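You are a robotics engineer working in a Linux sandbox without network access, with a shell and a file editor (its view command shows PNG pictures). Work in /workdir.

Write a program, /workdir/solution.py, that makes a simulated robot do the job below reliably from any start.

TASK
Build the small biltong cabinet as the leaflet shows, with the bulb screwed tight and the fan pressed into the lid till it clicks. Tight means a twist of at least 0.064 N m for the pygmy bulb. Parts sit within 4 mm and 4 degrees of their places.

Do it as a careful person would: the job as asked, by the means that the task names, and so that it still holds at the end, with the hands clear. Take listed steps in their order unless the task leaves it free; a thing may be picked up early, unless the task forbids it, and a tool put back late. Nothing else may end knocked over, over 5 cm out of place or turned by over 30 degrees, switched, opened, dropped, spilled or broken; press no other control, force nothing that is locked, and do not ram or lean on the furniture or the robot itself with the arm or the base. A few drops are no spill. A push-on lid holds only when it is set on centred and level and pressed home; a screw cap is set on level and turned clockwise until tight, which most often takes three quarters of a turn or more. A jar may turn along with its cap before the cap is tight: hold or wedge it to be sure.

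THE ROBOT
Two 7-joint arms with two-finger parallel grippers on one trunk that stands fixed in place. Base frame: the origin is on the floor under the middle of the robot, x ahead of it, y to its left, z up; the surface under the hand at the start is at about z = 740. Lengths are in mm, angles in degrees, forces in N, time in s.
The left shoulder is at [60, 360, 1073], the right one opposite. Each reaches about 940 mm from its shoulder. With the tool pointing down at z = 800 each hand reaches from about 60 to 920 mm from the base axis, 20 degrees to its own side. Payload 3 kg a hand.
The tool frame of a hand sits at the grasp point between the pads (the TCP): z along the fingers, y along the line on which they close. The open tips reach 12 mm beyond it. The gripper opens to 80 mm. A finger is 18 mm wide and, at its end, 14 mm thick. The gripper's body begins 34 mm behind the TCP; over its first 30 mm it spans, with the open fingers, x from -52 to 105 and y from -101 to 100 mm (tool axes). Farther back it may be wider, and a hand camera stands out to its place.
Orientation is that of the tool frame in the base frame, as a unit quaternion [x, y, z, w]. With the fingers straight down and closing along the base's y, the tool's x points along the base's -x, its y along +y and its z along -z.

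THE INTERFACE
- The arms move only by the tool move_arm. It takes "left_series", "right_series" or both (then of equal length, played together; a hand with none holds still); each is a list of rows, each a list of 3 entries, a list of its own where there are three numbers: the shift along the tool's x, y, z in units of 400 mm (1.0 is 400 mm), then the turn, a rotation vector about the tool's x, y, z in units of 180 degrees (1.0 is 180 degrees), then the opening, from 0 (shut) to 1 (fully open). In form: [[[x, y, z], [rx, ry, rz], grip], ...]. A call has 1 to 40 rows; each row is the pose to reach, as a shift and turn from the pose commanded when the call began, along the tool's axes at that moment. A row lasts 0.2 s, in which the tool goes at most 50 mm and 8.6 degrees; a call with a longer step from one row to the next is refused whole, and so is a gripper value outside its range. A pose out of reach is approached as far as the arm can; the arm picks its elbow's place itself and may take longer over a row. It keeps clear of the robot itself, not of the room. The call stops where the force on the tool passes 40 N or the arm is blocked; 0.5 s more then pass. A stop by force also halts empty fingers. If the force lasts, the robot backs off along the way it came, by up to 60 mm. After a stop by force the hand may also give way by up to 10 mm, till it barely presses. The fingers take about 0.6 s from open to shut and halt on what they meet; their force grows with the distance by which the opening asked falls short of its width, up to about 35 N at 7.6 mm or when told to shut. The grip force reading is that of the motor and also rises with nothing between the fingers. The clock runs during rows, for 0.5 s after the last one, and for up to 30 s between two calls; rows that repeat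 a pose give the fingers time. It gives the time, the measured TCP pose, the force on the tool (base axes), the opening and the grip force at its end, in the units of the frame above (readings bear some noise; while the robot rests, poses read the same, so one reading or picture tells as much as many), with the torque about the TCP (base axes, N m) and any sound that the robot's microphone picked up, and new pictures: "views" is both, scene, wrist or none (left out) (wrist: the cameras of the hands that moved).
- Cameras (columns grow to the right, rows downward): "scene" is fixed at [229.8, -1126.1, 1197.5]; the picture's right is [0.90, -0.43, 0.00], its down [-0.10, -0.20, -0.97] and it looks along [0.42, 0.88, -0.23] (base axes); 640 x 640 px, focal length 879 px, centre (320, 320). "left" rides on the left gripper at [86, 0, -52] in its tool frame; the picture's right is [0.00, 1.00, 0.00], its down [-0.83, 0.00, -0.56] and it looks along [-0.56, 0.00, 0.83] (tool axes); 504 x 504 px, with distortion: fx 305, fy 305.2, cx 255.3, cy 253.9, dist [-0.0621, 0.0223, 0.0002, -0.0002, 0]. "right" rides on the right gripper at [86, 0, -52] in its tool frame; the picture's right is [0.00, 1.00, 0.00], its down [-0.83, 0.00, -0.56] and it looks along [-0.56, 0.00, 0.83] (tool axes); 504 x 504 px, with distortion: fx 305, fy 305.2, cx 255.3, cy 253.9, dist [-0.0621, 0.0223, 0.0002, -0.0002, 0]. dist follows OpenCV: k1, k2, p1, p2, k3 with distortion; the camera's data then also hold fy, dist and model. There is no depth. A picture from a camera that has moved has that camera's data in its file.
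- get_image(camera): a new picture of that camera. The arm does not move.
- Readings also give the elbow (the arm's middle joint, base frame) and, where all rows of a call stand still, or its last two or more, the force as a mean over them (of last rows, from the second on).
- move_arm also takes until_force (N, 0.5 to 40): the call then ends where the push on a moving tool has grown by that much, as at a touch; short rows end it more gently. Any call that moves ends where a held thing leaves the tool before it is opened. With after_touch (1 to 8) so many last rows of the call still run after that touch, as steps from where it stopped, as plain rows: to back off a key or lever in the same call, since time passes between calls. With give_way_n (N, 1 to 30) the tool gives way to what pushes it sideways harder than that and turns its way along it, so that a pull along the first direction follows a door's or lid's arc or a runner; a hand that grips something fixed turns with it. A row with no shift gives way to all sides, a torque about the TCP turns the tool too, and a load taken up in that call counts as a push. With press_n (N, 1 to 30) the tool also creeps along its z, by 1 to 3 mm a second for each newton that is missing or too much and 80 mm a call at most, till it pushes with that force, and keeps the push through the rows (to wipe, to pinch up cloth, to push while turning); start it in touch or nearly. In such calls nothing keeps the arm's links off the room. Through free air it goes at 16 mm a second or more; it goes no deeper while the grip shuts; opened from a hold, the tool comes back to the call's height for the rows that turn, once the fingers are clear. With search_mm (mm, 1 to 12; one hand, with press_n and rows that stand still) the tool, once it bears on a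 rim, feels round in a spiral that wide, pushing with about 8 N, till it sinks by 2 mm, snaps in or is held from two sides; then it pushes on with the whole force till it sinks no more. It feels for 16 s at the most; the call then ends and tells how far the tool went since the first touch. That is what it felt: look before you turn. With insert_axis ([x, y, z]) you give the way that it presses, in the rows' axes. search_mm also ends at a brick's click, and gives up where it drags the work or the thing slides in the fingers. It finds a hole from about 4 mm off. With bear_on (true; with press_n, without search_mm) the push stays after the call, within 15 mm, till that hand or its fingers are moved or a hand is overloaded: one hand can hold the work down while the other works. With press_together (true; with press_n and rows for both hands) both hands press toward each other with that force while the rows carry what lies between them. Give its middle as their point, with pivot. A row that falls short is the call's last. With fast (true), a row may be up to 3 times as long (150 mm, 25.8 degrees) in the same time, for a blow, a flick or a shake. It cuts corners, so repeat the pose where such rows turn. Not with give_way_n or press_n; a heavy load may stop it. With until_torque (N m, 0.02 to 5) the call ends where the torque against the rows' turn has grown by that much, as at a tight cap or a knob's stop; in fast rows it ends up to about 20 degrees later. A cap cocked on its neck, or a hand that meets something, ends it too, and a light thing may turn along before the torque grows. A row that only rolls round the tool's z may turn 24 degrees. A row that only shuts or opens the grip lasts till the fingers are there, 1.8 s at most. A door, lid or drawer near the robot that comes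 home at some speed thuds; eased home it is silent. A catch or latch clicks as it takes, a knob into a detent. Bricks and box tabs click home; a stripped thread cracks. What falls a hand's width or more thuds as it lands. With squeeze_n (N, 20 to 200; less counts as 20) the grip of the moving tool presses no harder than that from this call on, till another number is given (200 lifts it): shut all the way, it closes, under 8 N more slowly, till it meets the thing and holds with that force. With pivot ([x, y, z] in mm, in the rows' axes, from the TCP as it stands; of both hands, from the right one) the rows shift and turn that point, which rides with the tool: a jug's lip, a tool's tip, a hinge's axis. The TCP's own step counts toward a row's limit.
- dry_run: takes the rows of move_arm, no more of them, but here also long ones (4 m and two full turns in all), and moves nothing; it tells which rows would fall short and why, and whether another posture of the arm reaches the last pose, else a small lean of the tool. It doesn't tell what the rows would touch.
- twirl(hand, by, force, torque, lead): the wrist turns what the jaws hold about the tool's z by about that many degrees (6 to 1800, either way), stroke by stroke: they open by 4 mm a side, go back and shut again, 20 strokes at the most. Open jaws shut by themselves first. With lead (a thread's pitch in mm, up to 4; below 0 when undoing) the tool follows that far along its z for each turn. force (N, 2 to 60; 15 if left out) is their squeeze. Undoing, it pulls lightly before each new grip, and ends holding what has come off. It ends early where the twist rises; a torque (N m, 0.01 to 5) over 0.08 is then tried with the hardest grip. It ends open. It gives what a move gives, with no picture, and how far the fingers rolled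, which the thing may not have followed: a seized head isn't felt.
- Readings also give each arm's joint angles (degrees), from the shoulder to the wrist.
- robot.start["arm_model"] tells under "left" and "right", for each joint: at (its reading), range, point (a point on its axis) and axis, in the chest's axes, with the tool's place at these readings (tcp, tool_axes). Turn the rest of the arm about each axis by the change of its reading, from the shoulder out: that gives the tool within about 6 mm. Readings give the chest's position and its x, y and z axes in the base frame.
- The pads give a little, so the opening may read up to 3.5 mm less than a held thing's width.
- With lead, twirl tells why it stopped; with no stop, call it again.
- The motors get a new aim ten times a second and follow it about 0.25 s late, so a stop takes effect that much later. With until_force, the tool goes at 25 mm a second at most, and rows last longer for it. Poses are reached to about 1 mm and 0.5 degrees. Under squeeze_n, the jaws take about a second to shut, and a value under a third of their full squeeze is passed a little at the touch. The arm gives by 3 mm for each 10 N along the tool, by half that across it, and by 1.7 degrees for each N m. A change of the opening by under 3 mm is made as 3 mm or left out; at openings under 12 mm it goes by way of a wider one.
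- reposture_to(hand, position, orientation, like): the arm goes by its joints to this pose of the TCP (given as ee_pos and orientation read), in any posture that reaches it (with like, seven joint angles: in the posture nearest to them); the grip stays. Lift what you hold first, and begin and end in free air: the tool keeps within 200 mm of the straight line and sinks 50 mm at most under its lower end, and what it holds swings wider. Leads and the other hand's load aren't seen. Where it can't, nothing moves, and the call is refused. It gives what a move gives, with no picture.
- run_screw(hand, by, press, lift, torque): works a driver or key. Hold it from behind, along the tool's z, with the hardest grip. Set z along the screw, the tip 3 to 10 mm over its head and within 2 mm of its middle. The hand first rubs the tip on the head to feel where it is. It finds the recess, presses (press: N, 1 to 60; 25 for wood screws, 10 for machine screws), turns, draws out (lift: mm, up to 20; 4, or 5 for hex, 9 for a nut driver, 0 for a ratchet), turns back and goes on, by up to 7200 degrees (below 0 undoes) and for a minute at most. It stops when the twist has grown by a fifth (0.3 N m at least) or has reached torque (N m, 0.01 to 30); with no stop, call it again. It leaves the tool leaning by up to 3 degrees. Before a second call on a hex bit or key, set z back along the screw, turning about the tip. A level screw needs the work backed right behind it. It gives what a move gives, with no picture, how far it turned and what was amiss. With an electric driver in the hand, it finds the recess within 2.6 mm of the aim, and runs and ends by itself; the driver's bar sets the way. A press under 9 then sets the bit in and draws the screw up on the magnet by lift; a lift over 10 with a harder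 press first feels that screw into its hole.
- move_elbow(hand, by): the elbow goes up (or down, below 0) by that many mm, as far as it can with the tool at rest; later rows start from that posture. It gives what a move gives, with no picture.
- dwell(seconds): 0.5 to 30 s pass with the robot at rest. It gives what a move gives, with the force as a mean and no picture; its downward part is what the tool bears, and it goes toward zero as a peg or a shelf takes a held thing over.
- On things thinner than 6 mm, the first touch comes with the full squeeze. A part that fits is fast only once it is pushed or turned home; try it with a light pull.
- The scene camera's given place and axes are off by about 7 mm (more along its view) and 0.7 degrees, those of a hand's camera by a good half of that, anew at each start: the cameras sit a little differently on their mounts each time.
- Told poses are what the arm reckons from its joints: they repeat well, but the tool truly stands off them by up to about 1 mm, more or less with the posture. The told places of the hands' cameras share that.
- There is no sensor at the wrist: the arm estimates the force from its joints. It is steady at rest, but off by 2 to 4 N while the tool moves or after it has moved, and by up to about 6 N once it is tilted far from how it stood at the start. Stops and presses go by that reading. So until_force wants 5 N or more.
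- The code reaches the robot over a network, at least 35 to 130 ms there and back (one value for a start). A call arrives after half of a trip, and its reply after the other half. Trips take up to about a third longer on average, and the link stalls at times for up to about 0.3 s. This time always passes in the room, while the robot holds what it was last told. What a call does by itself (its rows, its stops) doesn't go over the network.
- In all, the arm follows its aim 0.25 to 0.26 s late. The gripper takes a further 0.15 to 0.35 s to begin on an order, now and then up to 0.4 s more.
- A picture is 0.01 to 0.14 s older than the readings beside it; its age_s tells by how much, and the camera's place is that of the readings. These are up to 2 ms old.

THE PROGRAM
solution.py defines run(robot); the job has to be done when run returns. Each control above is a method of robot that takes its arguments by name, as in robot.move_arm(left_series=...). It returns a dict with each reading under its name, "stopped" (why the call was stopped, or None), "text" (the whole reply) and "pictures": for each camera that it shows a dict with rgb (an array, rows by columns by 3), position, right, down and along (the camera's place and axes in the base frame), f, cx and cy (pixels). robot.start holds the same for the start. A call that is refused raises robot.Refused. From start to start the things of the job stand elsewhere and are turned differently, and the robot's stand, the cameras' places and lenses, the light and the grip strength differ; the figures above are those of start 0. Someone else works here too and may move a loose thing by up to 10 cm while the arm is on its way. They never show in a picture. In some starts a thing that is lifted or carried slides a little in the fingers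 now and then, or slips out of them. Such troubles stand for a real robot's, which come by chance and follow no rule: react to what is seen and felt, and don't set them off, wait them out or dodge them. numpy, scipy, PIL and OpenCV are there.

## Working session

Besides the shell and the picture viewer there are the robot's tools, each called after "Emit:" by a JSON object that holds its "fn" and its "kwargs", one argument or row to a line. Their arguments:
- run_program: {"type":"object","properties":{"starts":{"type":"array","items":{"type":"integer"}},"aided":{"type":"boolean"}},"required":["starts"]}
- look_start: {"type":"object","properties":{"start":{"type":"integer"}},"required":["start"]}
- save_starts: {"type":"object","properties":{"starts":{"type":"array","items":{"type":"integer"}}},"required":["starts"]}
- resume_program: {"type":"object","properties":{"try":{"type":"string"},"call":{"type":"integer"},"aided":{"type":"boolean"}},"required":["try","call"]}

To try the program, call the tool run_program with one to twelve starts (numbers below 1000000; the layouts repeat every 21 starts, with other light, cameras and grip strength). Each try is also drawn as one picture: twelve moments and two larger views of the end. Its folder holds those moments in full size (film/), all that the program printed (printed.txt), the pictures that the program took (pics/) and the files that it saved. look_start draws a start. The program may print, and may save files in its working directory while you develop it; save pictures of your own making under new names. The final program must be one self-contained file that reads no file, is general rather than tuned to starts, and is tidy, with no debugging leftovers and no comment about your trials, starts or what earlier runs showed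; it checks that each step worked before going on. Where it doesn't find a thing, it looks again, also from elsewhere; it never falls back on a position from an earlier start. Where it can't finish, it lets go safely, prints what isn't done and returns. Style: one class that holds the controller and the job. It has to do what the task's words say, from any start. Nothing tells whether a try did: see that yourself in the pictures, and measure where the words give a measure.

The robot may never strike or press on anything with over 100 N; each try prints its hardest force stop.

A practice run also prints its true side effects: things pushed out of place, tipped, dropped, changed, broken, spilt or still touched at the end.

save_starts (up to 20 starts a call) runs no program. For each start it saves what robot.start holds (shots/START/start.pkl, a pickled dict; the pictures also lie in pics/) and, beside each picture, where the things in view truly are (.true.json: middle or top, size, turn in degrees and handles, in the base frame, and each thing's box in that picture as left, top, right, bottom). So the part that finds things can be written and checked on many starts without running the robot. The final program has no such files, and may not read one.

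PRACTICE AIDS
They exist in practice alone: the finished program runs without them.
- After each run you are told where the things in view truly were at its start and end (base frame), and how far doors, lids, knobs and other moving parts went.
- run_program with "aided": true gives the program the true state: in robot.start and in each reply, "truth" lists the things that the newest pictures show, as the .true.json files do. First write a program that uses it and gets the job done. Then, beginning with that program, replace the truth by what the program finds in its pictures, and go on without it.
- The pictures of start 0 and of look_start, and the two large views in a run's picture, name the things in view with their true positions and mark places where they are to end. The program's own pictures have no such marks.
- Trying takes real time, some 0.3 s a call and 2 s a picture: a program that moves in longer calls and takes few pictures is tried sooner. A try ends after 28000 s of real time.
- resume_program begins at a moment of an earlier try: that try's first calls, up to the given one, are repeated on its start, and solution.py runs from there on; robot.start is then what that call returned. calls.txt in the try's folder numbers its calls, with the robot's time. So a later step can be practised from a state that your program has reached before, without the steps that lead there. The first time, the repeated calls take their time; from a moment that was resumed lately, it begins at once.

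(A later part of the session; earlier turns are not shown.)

View /tmp/m.png

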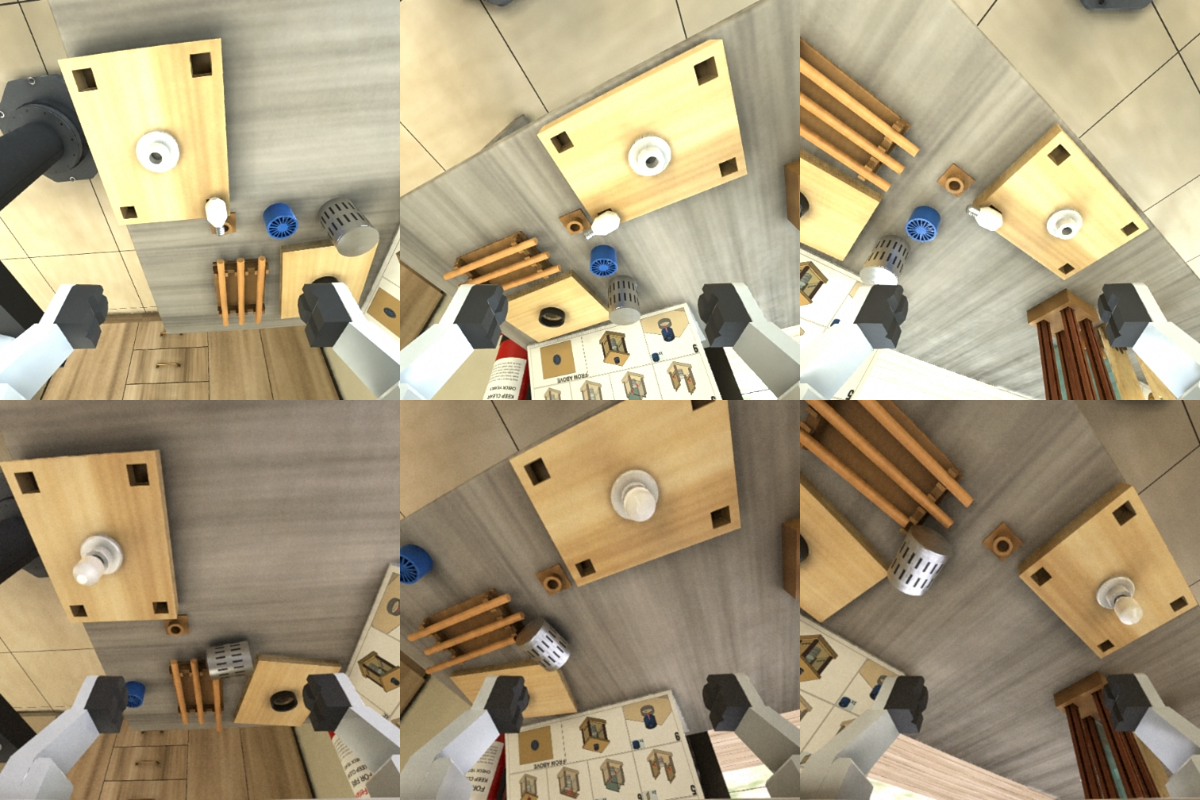

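```bash
cd /workdir && wc -l src/*.py && cat src/1_head.py src/2_parts.py
```

```text
  200 src/1_head.py
  123 src/2_parts.py
  317 src/3_vision.py
  218 src/4_motion.py
  848 src/5_job.py
 1706 total
"""Build the small biltong cabinet: base, bulb, shield, posts, panels, rods, lid and fan.

Lengths are in mm and angles in degrees. A pose is a 4 x 4 matrix in the robot's base frame.
A part's own frame has its origin in the middle of its foot and z up; a rod's lies on its axis.
"""
from itertools import combinations, groupby, islice, product, takewhile
from types import SimpleNamespace

import cv2
import numpy as np
from numpy.linalg import inv, norm
from scipy.ndimage import map_coordinates
from scipy.spatial.transform import Rotation

# The robot and its workspace.
TABLE, TABLE_EDGE = 740.0, 510.0
WORKSPACE = ((TABLE_EDGE, 950), (-290, 690))
SHOULDER = {"left": np.array([60, 360, 1073.0]), "right": np.array([60, -360, 1073.0])}
UPPER_ARM, FOREARM, REACH = 327, 393, 712
ROLL_MIDDLE = {"left": -45, "right": 45}
WOUND = 65  # the first or third joint's angle beyond which the arm may run into its limits
FINGERS_DOWN = np.diag([-1.0, 1.0, -1.0, 1.0])
PARKED = {"left": (400, 550, 1050), "right": (420, -400, 1050)}
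TRAVEL_HEIGHT = 1025
HOVER = 8
PACE, CARRYING_PACE = 40, 14  # mm a row

# Both hands reach the site with their fingers straight down; the siding is clear of the finished cabinet.
SITE = (598, 160)
SIDING = (560, -150)
# The first post is carried round the shield by the bypass, rods rise at the ramp, and panels take the open lane before
# the racks. A panel is gripped anew at the stand. One that lies flat is turned in the clearing, and drawn to where it
# overhangs the table: its middle, and the way its top points.
BYPASS = (680, 105)
RAMP = (610, -70)
LANE = ((660, 540), (660, 375))
STAND = (620, 460)
CLEARING = (560, 450)
OVERHANG = ((545, 500), 160)

# Sweeps of the survey: hand, its place, its heading and pitch. Calibration: distance, heading, pitch, roll.
SWEEPS = [[("left", (700, 550, 1060), 0, -15), ("left", (680, 380, 1060), 0, -10), ("left", (680, 190, 1040), -20, 0),
           ("right", (660, -30, 1025), 20, 0), ("right", (720, -150, 1025), 0, 0)],
          [("left", (720, 420, 1060), 70, 0), ("left", (640, 470, 1060), 30, 0), ("left", (720, 150, 1040), -45, 0),
           ("right", (700, 30, 1050), 45, 0), ("right", (640, -120, 1040), -20, 0)],
          [("left", (520, 480, 1060), 0, 0), ("left", (500, 250, 1060), 0, 0), ("right", (500, -100, 1040), 0, 0)]]
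CALIBRATION_VIEWS = [(260, 0, 0, 0), (180, 0, -25, 0), (230, 70, -10, 0), (330, 35, 0, 0), (220, 20, -10, -18),
                     (220, -20, -10, 18), (230, -70, -10, 0)]
EDGE_DIRECTIONS = 16
PLAUSIBLE = 0.28  # how well a picture must bear out a pose that is already known closely
SWUNG, SLID = 2.5, 4  # a turn and a shift in the fingers that show beyond doubt
CORNERS = np.mgrid[-1:2:2, -1:2:2, -1:2:2].reshape(3, -1).T

# The leaflet's steps after the base: the part, its place and its turn in the base's frame.
SOCKETS = [(-60, -85), (60, -85), (-60, 85), (60, 85)]
STEPS = [("bulb", (0, 0, 44.5), 0), ("shield", (0, 0, 34.5), 0), *[("post", (x, y, 10), 0) for x, y in SOCKETS],
         *[("end panel", (0, y, 35), 0) for y in (-85, 85)], *[("clear panel", (x, 0, 35), 90) for x in (-60, 60)],
         *[("rod", (x, 0, 188), 90) for x in (31, 0, -31)], ("lid", (0, 0, 197), 0), ("fan", (0, 0, 214), 0)]

# size: half length, half width, bottom and top. symmetry: the turn that leaves it the same, 0 if round.
# tint: a disc in log(R/G), log(G/B), measured against the table. rest: its height as it is laid out.
# sure: how well a picture must bear it out.
WOOD, RED = (0.14, 0.30, 0.27), (0.55, 0.4, 0.5)
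LOOKS = {
    "base": dict(size=(81, 106, 0, 34.5), symmetry=180, tint=WOOD, rest=0, sure=0.56),
    "lid": dict(size=(81, 106, 0, 15.5), symmetry=180, tint=WOOD, rest=0, sure=0.62),
    "post": dict(size=(10, 10, 0, 195), symmetry=90, tint=RED, rest=6, sure=0.45),
    "end panel": dict(size=(55, 2, 0, 168), symmetry=180, tint=WOOD, rest=8, sure=0.43),
    "clear panel": dict(size=(80, 2, 0, 168), symmetry=180, tint=(-0.4, -0.1, 0.36), rest=8, sure=0.4),
    "rod": dict(size=(100, 6, -6, 6), symmetry=180, tint=(0.3, 0.45, 0.33), rest=24, sure=0.7),
    "fan": dict(size=(23, 23, 0, 32), symmetry=0, tint=(-0.55, -0.65, 0.6), rest=0, sure=0.5),
    "shield": dict(size=(28, 28, 0, 69), symmetry=0, tint=(-0.05, -0.1, 0.4), rest=0, sure=0.62),
    "bulb": dict(size=(13.3, 13.3, 0, 55), symmetry=0, tint=(-0.06, -0.08, 0.34), rest=4, sure=0.55),
    "post top": dict(size=(10, 10, 0, 195), symmetry=90, tint=RED, rest=10, sure=0.4),
    "frame": dict(size=(70, 95, 0, 205), symmetry=180, tint=RED, rest=0, sure=0.4),
}
RACKS = {"post": (23, 23, -6, 26), "end panel": (45, 12, -8, 40), "clear panel": (45, 12, -8, 40),
         "rod": (70, 18, -24, 4), "bulb": (18, 18, -4, 14)}
BOSSES = {"base": (14, 14, 34.5, 57), "lid": (21, 21, 15.5, 32)}

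# grip: the grasp point's offset towards the camera, its height, and the steps in which the hand may turn round it.
# jaws: their width on it and around it, and their squeeze. heading: the hand's best one, against its arm.
# lean: the tool axis about which the hand may lean to reach it, and how far.
# play: how far it may shift along and turn about the heading, the jaws' line and the vertical in the fingers.
# overlook: the offset from its seat, outwards and up, at which the camera sees both. rim: the height at which it
# would be caught if it missed. stop: the height at which it comes to rest. tolerance: how well it is lined up.
HANDLING = {
    "base": dict(hands=("left", "right"), grip=(0, 57, 10), jaws=(27.5, 60, 200), heading=0, lean=(1, 48),
                 play=(4, 2, 4, 1, 2, 15)),
    "bulb": dict(hands=("right",), grip=(0, 42, 10), jaws=(26.5, 48, 20), heading=0, lean=(1, 0),
                 play=(1, 0.7, 2, 0, 2, 0), overlook=(0, 110), rim=12, stop=7.5, tolerance=0.7),
    "shield": dict(hands=("right", "left"), grip=(0, 63, 10), jaws=(56.2, 80, 20), heading=180, lean=(1, 48),
                   play=(2, 1, 2, 0, 2, 0), overlook=(0, 100), rim=5.5, stop=0, tolerance=0.8),
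    "post": dict(hands=("left",), grip=(0, 172.5, 90), jaws=(20.2, 44, 200), heading=0, lean=(0, 0),
                 play=(2, 0.8, 0.3, 0.6, 1.5, 0.8), overlook=(0, 66), rim=24.5, stop=0, tolerance=0.4),
    "end panel": dict(hands=("left",), grip=(15.5, 145.5, 180), jaws=(4, 28, 200), heading=0, lean=(0, 7),
                      play=(3, 0.5, 2, 0.2, 1, 0.3), overlook=(30, 182), rim=170, stop=0, tolerance=0.6),
    "clear panel": dict(hands=("left",), grip=(45, 145.5, 180), jaws=(4, 28, 200), heading=0, lean=(0, 7),
                        play=(3, 0.5, 2, 0.2, 1, 0.3), overlook=(30, 182), rim=170, stop=0, tolerance=0.6),
    "rod": dict(hands=("right",), grip=(20, 2.5, 180), jaws=(10.8, 18, 200), heading=0, lean=(1, 0),
                play=(3, 0.6, 2, 0, 2, 0.6), overlook=(0, 120), rim=21, stop=0, tolerance=0.9),
    "lid": dict(hands=("right",), grip=(0, 31.5, 10), jaws=(53.2, 80, 200), heading=180, lean=(1, 48),
                play=(2, 1, 2, 0.6, 1.5, 8), overlook=(0, 35), rim=8, stop=0, tolerance=1.0),
    "fan": dict(hands=("right",), grip=(0, 29, 10), jaws=(44.8, 66, 200), heading=0, lean=(1, 36),
                play=(2, 0.8, 2, 0, 2, 0), overlook=(0, 110), rim=15, stop=1.2, tolerance=0.6),
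}
# Where else a stray part may be gripped, to be put down and taken again; the turn about its length by which it yields
# to the jaws; and the tilts at which it may be let go: it rights itself from the small ones, and lies at 90.
SPARE_GRIPS = {
    "post": ([(0, 0, z) for z in (165, 130, 97.5)], (0, 0, 20), (0, 90)),
    "rod": ([(x, 0, 0) for x in (45, -45, 80, -80)], (20, 0, 0), (0,)),
    "shield": ([(0, 0, z) for z in (55, 38, 18)], (0, 0, 0), (0, 12, 24, 90)),
    "bulb": ([(0, 0, 37)], (0, 0, 0), (90,)),
    "fan": ([(0, 0, 16)], (0, 0, 0), (0, 15, 30, 45, 90)),
}
ASIDES = [(0, 0), (0, 0), (1, 0), (0, 0), (-1, 0), (0, 1), (0, -1), (2, 0), (-2, 0), (0, 2), (0, -2)]  # tries at a seat
SKEW = 25  # how far the jaws may come askew at such a grip


class CabinetBuilder:
    """Finds the parts with the hand cameras, and puts them together with both arms."""

    def __init__(self, robot):
        self.robot = robot
        self.random = np.random.default_rng(0)
        self.parts = self.describe_parts()
        self.tool, self.width, self.joints, self.sounds = {}, {}, {}, ""
        self.read(robot.start)
        self.first_posture = dict(self.joints)
        self.opening = {hand: min(width, 80) for hand, width in self.width.items()}
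        self.mounts = {hand: [inv(self.tool[hand]) @ self.camera_pose(robot.start["pictures"][hand])]
                       for hand in SHOULDER}
        self.mount_error = {hand: np.eye(4) for hand in SHOULDER}
        self.grey = {}
        self.loose = []  # (part, pose) of what is known to lie about
        self.built = []  # (part, place in the cabinet)
        self.racks = []  # (rack, pose)
        self.lost = {}  # for a kind of part, where one that has gone astray was last
        self.missed = np.zeros(3)  # where the last grasp failed
        self.load = None
        self.cabinet = None

    # ------------------------------------------------------------------ geometry

    @staticmethod
    def frame(shift=(0, 0, 0), turn=(0, 0, 0)):
        """A pose, or a stack of poses, from shifts and rotation vectors."""
        turn = np.asarray(turn, float)
        pose = np.tile(np.eye(4), turn.shape[:-1] + (1, 1))
        pose[..., :3, :3] = Rotation.from_rotvec(turn, degrees=True).as_matrix()
        pose[..., :3, 3] = shift
        return pose

    @staticmethod
    def turn_of(pose):
        return Rotation.from_matrix(pose[:3, :3]).as_rotvec(degrees=True)

    @staticmethod
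    def yaw_of(pose):
        return np.degrees(np.arctan2(pose[1, 0], pose[0, 0]))

    @staticmethod
    def apply(pose, points):
        return np.asarray(points, float) @ pose[:3, :3].T + pose[:3, 3]

    @staticmethod
    def unit(vectors):
        return vectors / np.maximum(norm(vectors, axis=-1, keepdims=True), 1e-9)

    @staticmethod
    def box(low, high):
        """A box, as the map that takes the cube from -1 to 1 onto it."""
        low, high = np.array(low, float), np.array(high, float)
        box = np.diag([*(high - low) / 2, 1.0])
        box[:3, 3] = (high + low) / 2
        return box

    def outside(self, box, points):
        """How far points lie from a box; below zero inside it."""
        excess = (np.abs(self.apply(inv(box), points)) - 1) * norm(box[:3, :3], axis=0)
        return norm(np.maximum(excess, 0), axis=-1) + np.minimum(excess.max(-1), 0)

    def raised(self, pose, height):
        return self.frame((0, 0, height)) @ pose

    @staticmethod
    def is_upright(pose):
        return pose[2, 2] > np.cos(np.radians(25))

    @staticmethod
    def wrapped(angle, period=360):
        return (angle + period / 2) % period - period / 2

    def centre(self, part, pose):
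        return self.apply(pose, part.box[:3, 3])

    def turned(self, part, turn):
        """The move that turns a part about its middle, in its own frame."""
        return self.frame(part.box[:3, 3], turn) @ self.frame(-part.box[:3, 3])

    # ------------------------------------------------------------------ the parts' shapes
    # A shape is a list of samples (point, surface normal, direction into the face).
    # Samples of a round skin have no such direction: they count where they lie on the silhouette.

    def face(self, corners, normal=(0, 0, 1)):
        """The border of a flat face, counter-clockwise about its normal; clockwise for a hole."""
        corners, samples = np.array(corners, float), []
        for start, end in zip(corners, np.roll(corners, -1, 0)):
            length, along = norm(end - start), self.unit(end - start)
            trim = min(1.5, length / 4)
            for step in np.linspace(trim, length - trim, int(np.clip(length / 4, 5, 30))):
                samples.append([start + step * along, normal, np.cross(normal, along)])
        return np.array(samples)

    def rectangle(self, x, y, half_x, half_y, z):
        return [(x + a * half_x, y + b * half_y, z) for a, b in ((-1, -1), (1, -1), (1, 1), (-1, 1))]

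    def prism(self, section, height):
        """Both ends and the outer side faces of an upright prism."""
        section = np.array(section, float)
        low, high = (np.c_[section, np.full(len(section), z)] for z in (0, height))
        faces = [self.face(high), self.face(low[::-1], (0, 0, -1))]
        for i in range(len(section)):
            normal = self.unit(np.cross(low[i] - low[i - 1], (0, 0, 1)))
            if (low @ normal).max() < low[i] @ normal + 0.1:
                faces.append(self.face([low[i - 1], low[i], high[i], high[i - 1]], normal))
        return np.concatenate(faces)

    @staticmethod
    def revolve(rings, count):
        """Turn samples that lie in the x-z plane about the z axis."""
        turns = Rotation.from_euler("z", np.arange(count) * 360 / count, degrees=True).as_matrix()
        return np.einsum("tij,rsj->rtsi", turns, np.array(rings, float)).reshape(-1, 3, 3)

    def circle(self, radius, z):
        return self.revolve([[(radius, 0, z), (0, 0, 1), (-1, 0, 0)]], max(32, int(2.4 * radius)))

    def rims(self, radius, height):
        """Where a cylinder's wall ends."""
        return self.revolve([[(radius, 0, 0), (1, 0, 0), (0, 0, 1)], [(radius, 0, height), (1, 0, 0), (0, 0, -1)]], 48)

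    def skin(self, profile):
        """A surface of revolution from its (radius, height) corners, bottom to top."""
        profile, rings, previous = np.array(profile, float), [], None
        for start, end in zip(profile, profile[1:]):
            slope = np.arctan2(start[0] - end[0], end[1] - start[1])
            places = [(start, a) for a in np.arange(previous, slope, 0.2)] if previous is not None else []
            count = max(2, int(norm(end - start) / 4))
            places += [(start + (end - start) * (k + 0.5) / count, slope) for k in range(count)]
            rings += [[(r, 0, z), (np.cos(a), 0, np.sin(a)), (0, 0, 0)] for (r, z), a in places]
            previous = slope
        return self.revolve(rings, 72)

    def moved(self, pose, shape):
        shape = shape @ pose[:3, :3].T
        shape[:, 0] += pose[:3, 3]
        return shape

    def shape_at(self, part, pose):
        return self.moved(pose, part.shape if self.is_upright(pose) else part.tipped_shape)

    def describe_shapes(self):
        """What shows of each part when it stands, and when it is tipped."""
        corner = np.array([(10, -2.5), (4, -2.5), (4, 2.5), (10, 2.5), (10, 10)])
        grooved = np.concatenate([corner @ self.frame(turn=(0, 0, 90 * k))[:2, :2].T for k in range(4)])
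        post_top = self.face(np.c_[grooved, np.full(len(grooved), 195)])
        notch = ((8.7, 168), (7, 164.5), (7, 147), (-7, 147), (-7, 164.5), (-8.7, 168))
        notches = [(x + dx, z) for x in (31, 0, -31) for dx, z in notch]
        stand_up, lay_down = self.frame((0, 2, 0), (90, 0, 0)), self.frame((-100, 0, 0), (0, 90, 0))
        collar = [[(26.5, 0, 32), (-1, 0, 0.1), (1, 0, 0)], [(26.5, 0, 15.5), (1, 0, 0), (0, 0, -1)]]
        shapes = {
            "base": [self.face(self.rectangle(0, 0, 81, 106, 34.5))]
                    + [self.face(self.rectangle(x, y, 10.5, 10.5, 34.5)[::-1]) for x, y in SOCKETS],
            "bulb": [self.skin([(0, 17.5), (7.8, 17.5), (13.25, 26.8), (13.25, 46.7), (5, 55), (0, 55)]),
                     self.circle(5, 55)],
            "shield": [self.circle(28.1, 69)],
            "post": [self.prism(grooved, 195)],
            "post top": [post_top],
            "frame": [self.moved(self.frame((x, y, 10)), post_top) for x, y in SOCKETS],
            "end panel": [self.moved(stand_up, self.prism([(-55, 0), (55, 0), (55, 168), *notches, (-55, 168)], 4))],
            "clear panel": [self.moved(stand_up, self.prism([(-80, 0), (80, 0), (80, 168), (-80, 168)], 4))],
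            "rod": [self.moved(lay_down, self.skin([(0, 0), (6, 0), (6, 200), (0, 200)]))],
            "lid": [self.face(self.rectangle(0, 0, 81, 106, 15.5)), self.revolve(collar, 64)],
            "fan": [self.circle(23, 32), self.skin([(0, 0), (23, 0), (23, 32)])],
        }
        mouth = self.moved(self.frame(turn=(180, 0, 0)), self.circle(28.1, 0))
        flanks = {"shield": [self.skin([(28.1, 0), (28.1, 69), (0, 77)]), self.rims(28.1, 69), mouth],
                  "fan": [self.rims(23, 32)], "bulb": [self.skin([(0, 0), (6.8, 3), (6.8, 17.5)])]}
        return {name: (np.concatenate(pieces), np.concatenate(pieces + flanks.get(name, [])))
                for name, pieces in shapes.items()}

    def solid(self, half_x, half_y, bottom, top):
        """A box, and points that fill it."""
        low, high = (-half_x, -half_y, bottom), (half_x, half_y, top)
        ticks = [np.linspace(a, b, int((b - a) / 12) + 3) for a, b in zip(low, high)]
        return SimpleNamespace(box=self.box(low, high), bulk=np.stack(np.meshgrid(*ticks), -1).reshape(-1, 3), top=top)

    def describe_parts(self):
        parts, shapes = {}, self.describe_shapes()
        for name, looks in LOOKS.items():
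            part = parts[name] = self.solid(*looks["size"])
            vars(part).update(looks, **HANDLING.get(name, {}), name=name)
            part.shape, part.tipped_shape = shapes[name]
            part.radii = np.sqrt((part.box[:3, :3] ** 2).sum() - np.diag(part.box)[:3] ** 2)
            part.rack = self.solid(*RACKS[name]) if name in RACKS else None
            part.spare_spots, part.yielding, part.tilts = SPARE_GRIPS.get(name, ([], (0, 0, 0), (0,)))
            part.ends = [self.turned(part, (turn, 0, 0)) for turn in (0, 180)[:1 + (name in ("post", "clear panel"))]]
            if name in BOSSES:
                part.bulk = np.r_[part.bulk, self.solid(*BOSSES[name]).bulk]
            if not part.symmetry:
                radius = part.size[0]
                part.bulk[:, :2] *= radius / np.maximum(norm(part.bulk[:, :2], axis=1, keepdims=True), radius)
        return parts

    def pad_borders(self, hand):
        """The edges of the black finger pads that a hand's own camera sees, in the tool frame."""
        y, samples = self.width[hand] / 2 + 9.4, []
        for s in (-1, 1):
            samples += [[(9, s * y, z), (1, 0, 0), (0, -s, 0)] for z in np.linspace(-4, 8.5, 10)]
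            samples += [[(9, s * (y - dy), 9.95), (1, 0, 0), (0, 0, -1)] for dy in np.linspace(1, 7, 10)]
            samples += [[(-9, s * (y - dy), -4.95), (0, 0, -1), (1, 0, 0)] for dy in np.linspace(2, 7, 10)]
        return np.array(samples, float)
```

```bash
cd /workdir && cat src/3_vision.py
```

```text
    # ------------------------------------------------------------------ seeing

    def camera_pose(self, picture):
        axes = np.array([picture["right"], picture["down"], picture["along"]]).T
        return self.frame(picture["position"], self.turn_of(axes))

    def look(self, hand):
        """A new picture. Its camera's place also tells the tool's pose, more finely than the readings."""
        picture = self.robot.get_image(camera=hand)["pictures"][hand]
        camera = self.camera_pose(picture)
        self.mounts[hand].append(inv(self.tool[hand]) @ camera)
        mount = np.mean(self.mounts[hand], axis=0)
        self.tool[hand] = camera @ inv(self.frame(mount[:3, 3], self.turn_of(mount)))
        rgb = picture["rgb"].astype(np.float32)
        view = SimpleNamespace(hand=hand, camera=camera, tool=self.tool[hand], rgb=rgb, size=np.array(rgb.shape[1::-1]),
                               focal=np.array([picture["f"], picture.get("fy", picture["f"])]),
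                               centre=np.array([picture["cx"], picture["cy"]]),
                               dist=picture.get("dist", np.zeros(5)), gripper=[], tint=None, mask=1)
        logs = np.log(cv2.GaussianBlur(rgb, (0, 0), 1.0) + 4)
        view.chroma = logs[..., :2] - logs[..., 1:]
        if hand not in self.grey:
            self.attune(view)
        view.chroma -= self.grey[hand]
        view.gripper = self.own_boxes(hand)
        return view

    def attune(self, view):
        """Learn a camera's colour cast from the table, and its rough place on its mount from the hand's own pads."""
        spots = np.mgrid[slice(*WORKSPACE[0], 10), slice(*WORKSPACE[1], 10)].reshape(2, -1).T
        pixels = self.project(view, np.c_[spots, np.full(len(spots), TABLE)])
        columns, rows = pixels[self.in_picture(view, pixels)].astype(int).T
        self.grey[view.hand] = np.median(view.chroma[rows, columns], axis=0)
        pads = SimpleNamespace(tipped_shape=self.pad_borders(view.hand), tint=(0, 0, 0.7), symmetry=0, top=0)
        pose, quality = self.fit([view], pads, view.tool, (18, 18, 18, 0, 0, 0))
        if quality > 0.55:
            self.mount_error[view.hand] = self.frame(view.camera[:3, :3].T @ (view.tool - pose)[:3, 3])

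    def own_boxes(self, hand):
        """The parts of the gripper that stand in its camera's way."""
        inner = self.width[hand] / 2 - 0.5
        boxes = [self.box((-60, -110, -120), (36, 110, -33))]
        for side in (-1, 1):
            boxes.append(self.box((-11, side * inner, -12), (11, side * (inner + 18), 13)))
            boxes.append(self.box((-14, side * (inner + 3), -34), (14, side * (inner + 34), -6)))
        return [self.tool[hand] @ box for box in boxes]

    def project(self, view, points):
        seen = self.apply(inv(view.camera @ self.mount_error[view.hand]), points)
        x, y = (seen[..., k] / np.maximum(seen[..., 2], 1.0) for k in (0, 1))
        k1, k2, p1, p2, k3 = view.dist
        r2 = np.minimum(x * x + y * y, 3)
        gain = 1 + r2 * (k1 + r2 * (k2 + r2 * k3))
        bent = (x * gain + 2 * p1 * x * y + p2 * (r2 + 2 * x * x), y * gain + p1 * (r2 + 2 * y * y) + 2 * p2 * x * y)
        return np.stack(bent, -1) * view.focal + view.centre

    @staticmethod
    def in_picture(view, pixels):
        inside = (pixels > 5) & (pixels < view.size - 6)
        return inside[..., 0] & inside[..., 1]

    def outline(self, view, shape, hidden):
        """The samples that show as edges: their points, their inward normals in the picture, their share."""
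        eye = (view.camera @ self.mount_error[view.hand])[:3, 3]
        sight = self.unit(eye - shape[:, 0])
        facing = (sight * shape[:, 1]).sum(1)
        is_round = ~shape[:, 2].any(1)
        beside_grazing_face = np.abs((sight * shape[:, 2]).sum(1) + 0.025) < 0.025
        shows = np.where(is_round, np.abs(facing) < 0.044, (facing > 0.1) & ~beside_grazing_face)
        points, normal, inward = shape[shows].transpose(1, 0, 2)
        is_round = is_round[shows, None]
        tangent = np.cross(normal, np.where(is_round, sight[shows], inward))
        inward = np.where(is_round, -normal, inward)
        pixels, along, into = self.project(view, [points, points + tangent, points + inward])
        across = self.unit(along - pixels)[:, ::-1] * (-1, 1)
        across *= np.where((across * (into - pixels)).sum(1) < 0, -1, 1)[:, None]
        free = self.in_picture(view, pixels)
        for box in hidden:
            to_box = inv(box)
            start, ray = self.apply(to_box, eye)[:, None], to_box[:3, :3] @ (points - eye).T + 1e-9
            walls = (-1 - start) / ray, (1 - start) / ray
            free &= np.minimum(*walls).max(0) > np.maximum(*walls).min(0, initial=0.97)
        return points[free], across[free], free.sum() / max(len(free), 1)

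    def edge_maps(self, view, part):
        """For each direction, how surely a pixel lies on an edge that has the part's tint on that side."""
        smooth = cv2.GaussianBlur(view.rgb, (0, 0), 0.9)
        level = smooth.mean(2, keepdims=True) + 25
        gx, gy = (cv2.Sobel(smooth, cv2.CV_32F, a, 1 - a, scale=1 / 8) / level for a in (1, 0))
        xx, yy, xy = ((a * b).sum(2) for a, b in ((gx, gx), (gy, gy), (gx, gy)))
        offset = (view.chroma - np.float32(part.tint[:2])) / part.tint[2]
        tinted = np.exp(-(offset * offset).sum(2) ** 2)
        maps = []
        for angle in np.arange(EDGE_DIRECTIONS) * 2 * np.pi / EDGE_DIRECTIONS:
            c, s = np.float32(np.cos(angle)), np.float32(np.sin(angle))
            across = np.abs(c * c * xx + 2 * c * s * xy + s * s * yy)
            edge = np.maximum(np.sqrt(across) - 1.5 * np.sqrt(np.abs(xx + yy - across)), 0) ** 2
            beside = np.roll(tinted, (-round(2.4 * s), -round(2.4 * c)), (0, 1))
            maps.append(255 * edge / (edge + 0.03 ** 2) * beside)
        return np.rint(maps).astype(np.uint8)

    def unexplained(self, view):
        """A mask that blots out the edges of the known things and their racks. Slots that adjoin have none between."""
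        mask = np.ones(view.size[::-1], np.uint8)
        edges = np.array([np.linspace(a, b, 7) for a, b in combinations(CORNERS, 2) if (a != b).sum() == 1])
        for thing, pose in self.things() + self.racks:
            lines = self.apply(pose @ thing.box, edges)
            for other in (at @ rack.box for rack, at in self.racks if rack is thing and at is not pose):
                lines = lines[self.outside(other, lines[:, 3]) > 4]
            cv2.polylines(mask, np.int32(self.project(view, lines)), False, 0, 7)
        return mask

    def layers(self, view, part, slack):
        """Edge maps that forgive a miss of about so many pixels."""
        if view.tint != part.tint:
            view.tint, view.maps = part.tint, {0: self.edge_maps(view, part) * view.mask}
        if slack not in view.maps:
            disc = cv2.getStructuringElement(cv2.MORPH_ELLIPSE, (2 * slack - 1,) * 2)
            view.maps[slack] = np.array([cv2.GaussianBlur(cv2.dilate(layer, disc), (0, 0), slack * 0.5)
                                         for layer in view.maps[0]])
        return view.maps[slack]

    def scores(self, view, maps, points, across, moves):
        """How well an outline lies on the edge maps after each of the given moves."""
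        pick = np.linspace(0, len(points) - 1, min(len(points), 120)).astype(int)
        layers = np.rint(np.arctan2(across[pick, 1], across[pick, 0]) * EDGE_DIRECTIONS / (2 * np.pi)).astype(int)
        pixels = self.project(view, (moves[:, :3] @ np.c_[points[pick], np.ones(len(pick))].T).transpose(0, 2, 1))
        columns, rows = np.rint(pixels.clip(0, view.size - 1)).astype(int).transpose(2, 0, 1)
        return (maps[layers % EDGE_DIRECTIONS, rows, columns] * self.in_picture(view, pixels)).mean(1) / 255

    def find_edges(self, view, points, across, reach):
        """The strongest change of colour within so many pixels across each sample."""
        steps = np.arange(-reach - 1.5, reach + 1.6, 0.5)
        pixels = self.project(view, points)
        beside = np.array([-1, 0, 1.0])[:, None, None, None] * (across[:, ::-1] * (-1, 1))[:, None]
        spots = pixels[:, None] + steps[:, None] * across[:, None] + beside
        colour = np.stack([map_coordinates(view.rgb[..., k], [spots[..., 1], spots[..., 0]], order=1, mode="nearest")
                           for k in range(3)], -1).mean(0)
        change = norm(colour[:, 4:] + colour[:, 3:-1] - colour[:, 1:-3] - colour[:, :-4], axis=-1) / 2
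        best = change[:, 1:-1].argmax(1) + 1
        before, peak, after = (change[np.arange(len(best)), best + k] for k in (-1, 0, 1))
        shift = steps[best + 2] + 0.25 * (before - after) / np.minimum(before - 2 * peak + after, -1e-6)
        weight = (peak >= np.maximum(before, after)) * peak ** 2 / (peak ** 2 + 12 ** 2)
        return pixels + (shift * (weight > 0))[:, None] * across, weight

    def refine(self, sights, pivot, spread, reaches, start):
        """Robust least squares on edges. A sight is (view, shape, boxes that hide it, whether it may move).

        Six unknowns move the shapes about the pivot and six more the camera on its mount;
        spread tells how far each may plausibly go."""
        prior = np.diag(4 / np.maximum(spread, 1e-3) ** 2)
        x = np.array(start, float)

        def posed(values):
            move = pivot @ self.frame(values[:3], values[3:6]) @ inv(pivot)
            mount = self.frame(values[6:9], values[9:])
            return [(SimpleNamespace(**{**vars(view), "camera": view.camera @ mount}), move if moves else np.eye(4))
                    for view, _, _, moves in sights]

        def misses(values):
            return np.concatenate([((self.project(view, self.apply(move, points)) - edges) * across).sum(1)
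                                   for (view, move), (points, across, edges, _) in zip(posed(values), matches)])

        for reach in reaches:
            matches = []
            for (view, move), (_, shape, hidden, _) in zip(posed(x), sights):
                points, across, _ = self.outline(view, self.moved(move, shape), hidden)
                matches.append((self.apply(inv(move), points), across, *self.find_edges(view, points, across, reach)))
            miss, strength = misses(x), np.concatenate([match[3] for match in matches])
            slopes = np.stack([(misses(x + step) - miss) / 0.01 for step in np.eye(12) * 0.01], 1)
            change = np.zeros(12)
            for scale in np.geomspace(reach, max(0.4, reach / 8), 6):
                weight = 4 * strength / (1 + ((miss + slopes @ change) / scale) ** 2) ** 2
                change = -np.linalg.solve(slopes.T @ (slopes * weight[:, None]) + prior,
                                          slopes.T @ (weight * miss) + prior @ x)
            x += change
        return x

    def things(self):
        """All parts whose poses are known, but for the one in the hand."""
        return self.loose + [(part, self.cabinet @ place) for part, place in self.built]

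    def screens(self, view, part, pose):
        """The boxes that may hide some of a part: the gripper, the other parts, the racks."""
        others = self.things()
        if self.load and self.load.part is not part:
            others.append((self.load.part, self.load_pose()))
        boxes = [at @ other.box for other, at in others if norm(self.centre(other, at) - self.centre(part, pose)) > 15]
        if not self.is_upright(pose):
            boxes += [at @ rack.box for rack, at in self.racks]
        elif part.top > 100:
            boxes.append(self.box((0, -1000, 0), (2000, 1000, TABLE + 45)))
        return view.gripper + boxes

    def outlines(self, views, part, pose):
        """The part's outline in those of the pictures that show some of it."""
        shape = self.shape_at(part, pose)
        outlines = [(view, *self.outline(view, shape, self.screens(view, part, pose))) for view in views]
        return [outline for outline in outlines if len(outline[1]) >= 12]

    def support(self, outlines, part, slack, moves):
        """How well the pictures bear out an outline after each of the moves (0 to 1)."""
        total = sum(share * self.scores(view, self.layers(view, part, slack), points, across, moves)
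                    for view, points, across, share in outlines)
        return total / sum(share for *_, share in outlines) if outlines else np.zeros(len(moves))

    def quality(self, views, part, pose):
        return self.support(self.outlines(views, part, pose), part, 1, np.eye(4)[None])[0]

    def fit(self, views, part, pose, spread, pivot=None, slack=3):
        """The part's pose near a guess, and how well the pictures bear it out.

        spread is how far the guess may be off: shifts along and turns about the pivot's axes."""
        pivot = pose if pivot is None else pivot
        spread, outlines = np.array(spread, float), self.outlines(views, part, pose)
        spread[5] *= part.symmetry > 0 or abs(pivot[:3, 2] @ pose[:3, 2]) < 0.9
        if not outlines:
            return pose, 0.0
        tries = self.random.uniform(-1, 1, (1500, 6)) * self.random.uniform(0.3, 1.3, (1500, 1)).clip(0, 1)
        for forgiven, steps in ((slack, (0.2, 0.12)), (slack // 3, (0.1, 0.05, 0.03))):
            for step in steps:
                moves = pivot @ self.frame(tries[:, :3] * spread[:3], tries[:, 3:] * spread[3:]) @ inv(pivot)
                merit = self.support(outlines, part, forgiven, moves) - 0.01 * (tries * tries).sum(1)
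                best = tries[np.argsort(-merit)[:25]]
                tries = np.r_[best, np.repeat(best, 20, 0) + self.random.normal(0, step, (500, 6))].clip(-1, 1)
        sights = [(view, self.shape_at(part, pose), self.screens(view, part, pose), True) for view, *_ in outlines]
        x = self.refine(sights, pivot, np.r_[spread, np.zeros(6)], (2, 1.5, 1), np.r_[best[0] * spread, np.zeros(6)])
        pose = pivot @ self.frame(x[:3], x[3:6]) @ inv(pivot) @ pose
        return pose, self.quality(views, part, pose)

    def fit_resting(self, view, part, pose, shift, turn):
        """A fit of a part whose height is known from what it rests on. The shift may be a pair: along it and across."""
        pivot = self.frame((*self.centre(part, pose)[:2], pose[2, 3]), (0, 0, self.yaw_of(pose)))
        found, quality = self.fit([view], part, pose, (*np.broadcast_to(shift, 2), 2, 0, 0, turn), pivot)
        return self.raised(found, pose[2, 3] - found[2, 3]), quality

    def prominence(self, view, part, pose):
        """One if the picture has the part's top and most of its outline in plain sight, else less."""
        share = self.outline(view, self.shape_at(part, pose), self.screens(view, part, pose))[2]
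        return min(1, share / 0.5) * self.in_picture(view, self.project(view, self.apply(pose, (0, 0, part.top))))

    def guesses(self, view, part, rest, count, slack=3):
        """Where in the workspace the picture may show the part, resting in the given way: the best few poses."""
        layers = self.layers(view, part, slack)
        size = norm(rest[:2, :3] @ part.box[:3, :3])
        step = slack * (4 / 3 if size > 50 else 1)
        shifts = np.mgrid[-48:48:step, -48:48:step, :1].reshape(3, -1).T
        moves = self.frame(shifts, np.zeros_like(shifts))
        yaws = np.arange(0, max(part.symmetry, 1) if self.is_upright(rest) else 360, min(15, 110 * slack / size))
        hidden = view.gripper + self.screens(view, part, rest)[::-1][:int(part.top > 100 and self.is_upright(rest))]
        guesses, top = [], self.apply(rest, part.bulk)[:, 2].max()
        for tile in np.mgrid[slice(*WORKSPACE[0], 96), slice(*WORKSPACE[1], 96), :1].reshape(3, -1).T + (40, 40, 0):
            seen = self.in_picture(view, self.project(view, tile + shifts + (0, 0, top)))
            away = min(norm(tile[:2] - SHOULDER[hand][:2]) for hand in getattr(part, "hands", SHOULDER))
            if seen.mean() < 0.2 or norm(tile[:2] - view.camera[:2, 3]) > 440 or away > 1000:
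                continue
            for yaw in yaws:
                pose = self.frame(tile, (0, 0, yaw)) @ rest
                points, across, share = self.outline(view, self.shape_at(part, pose), hidden)
                if share < 0.3:
                    continue
                few = slice(None, None, len(points) // 12 + 1)
                likely = moves[np.argsort(-self.scores(view, layers, points[few], across[few], moves) * seen)[:40]]
                merit = self.scores(view, layers, points, across, likely) * min(1, share / 0.6)
                guesses += [(merit[k], likely[k] @ pose) for k in np.argsort(-merit)[:6] if merit[k] > 0.25]
        poses = []
        for _, pose in sorted(guesses, key=lambda guess: -guess[0]):
            if len(poses) < count and all(norm((pose - other)[:3, 3]) > 8 + size / 5 for other in poses):
                poses.append(pose)
        return poses

    def search(self, view, part, height, count=1):
        """Where the picture shows the part standing at a height: (pose, quality)s, the best first."""
        fits = [self.fit_resting(view, part, pose, 8, 300 / norm(part.size[:2]))
                for pose in self.guesses(view, part, self.frame((0, 0, height)), 3 * count + 1)]
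        hits = [(pose, quality * self.prominence(view, part, pose)) for pose, quality in fits]
        return sorted(hits, key=lambda hit: -hit[1])

    def search_fallen(self, views, part, floor):
        """Where the pictures together show a part that may lie or lean anyhow, near a height: (pose, quality)s."""
        depths, guesses = self.frame(np.outer(np.arange(-70, 36, 5), (0, 0, 1)), np.zeros((22, 3))), []
        tilts = [(0, tilt, 0) if part.name == "rod" else (tilt, 0, 0) for tilt in (0, 35, 65, 90)]
        on_its_side = [(0, 90, 0)] * (part.name == "end panel")
        for tilt, view in product(tilts + on_its_side, views):
            rest = self.frame(turn=tilt)
            bulk = self.apply(rest, part.bulk)
            rest = self.frame((*-bulk.mean(0)[:2], floor + 10 - bulk[:, 2].min())) @ rest
            for guess in self.guesses(view, part, rest, 12, 6):
                sight = self.camera_towards(view, self.centre(part, guess))
                nearer = (self.frame(-lift * sight[:3, 2]) @ guess for lift in (0, 20, 40))
                for pose in islice((pose for pose in nearer if self.is_vacant(part, pose, touching=True)), 1):
                    sight = self.camera_towards(view, self.centre(part, pose))
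                    outlines = self.outlines(views, part, pose)
                    merit = self.support(outlines, part, 9, sight @ depths @ inv(sight)).max()
                    guesses.append((merit * self.coverage(outlines), pose, sight))
        tried, hits = [], []
        for _, pose, sight in sorted(guesses, key=lambda guess: -guess[0]):
            if len(hits) < 24 and sum(norm(other - sight[:3, 3]) < 50 for other in tried) < 6:
                tried.append(sight[:3, 3])
                rough, _ = self.fit(views, part, pose, (12, 12, 70, 25, 25, 8), sight, 9)
                hits.append(self.fit_free(views, part, rough))
        return hits

    @staticmethod
    def coverage(outlines):
        """One if at least two pictures show a part well, else less."""
        return min(1, sorted([0, 0] + [share for *_, share in outlines])[-2] / 0.5)

    def camera_towards(self, view, point):
        """A frame at the point whose z runs along the camera's line of sight to it."""
        turn = Rotation.align_vectors([point - view.camera[:3, 3]], [(0, 0, 1)])[0]
        return self.frame(point, turn.as_rotvec(degrees=True))

    def fit_free(self, views, part, pose):
        """A fit in all six ways."""
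        pivot = pose @ self.frame(part.box[:3, 3])
        pose, quality = self.fit(views, part, pose, np.r_[6, 6, 6, np.minimum(25, 400 / part.radii)], pivot)
        return pose, quality * self.coverage(self.outlines(views, part, pose))
```

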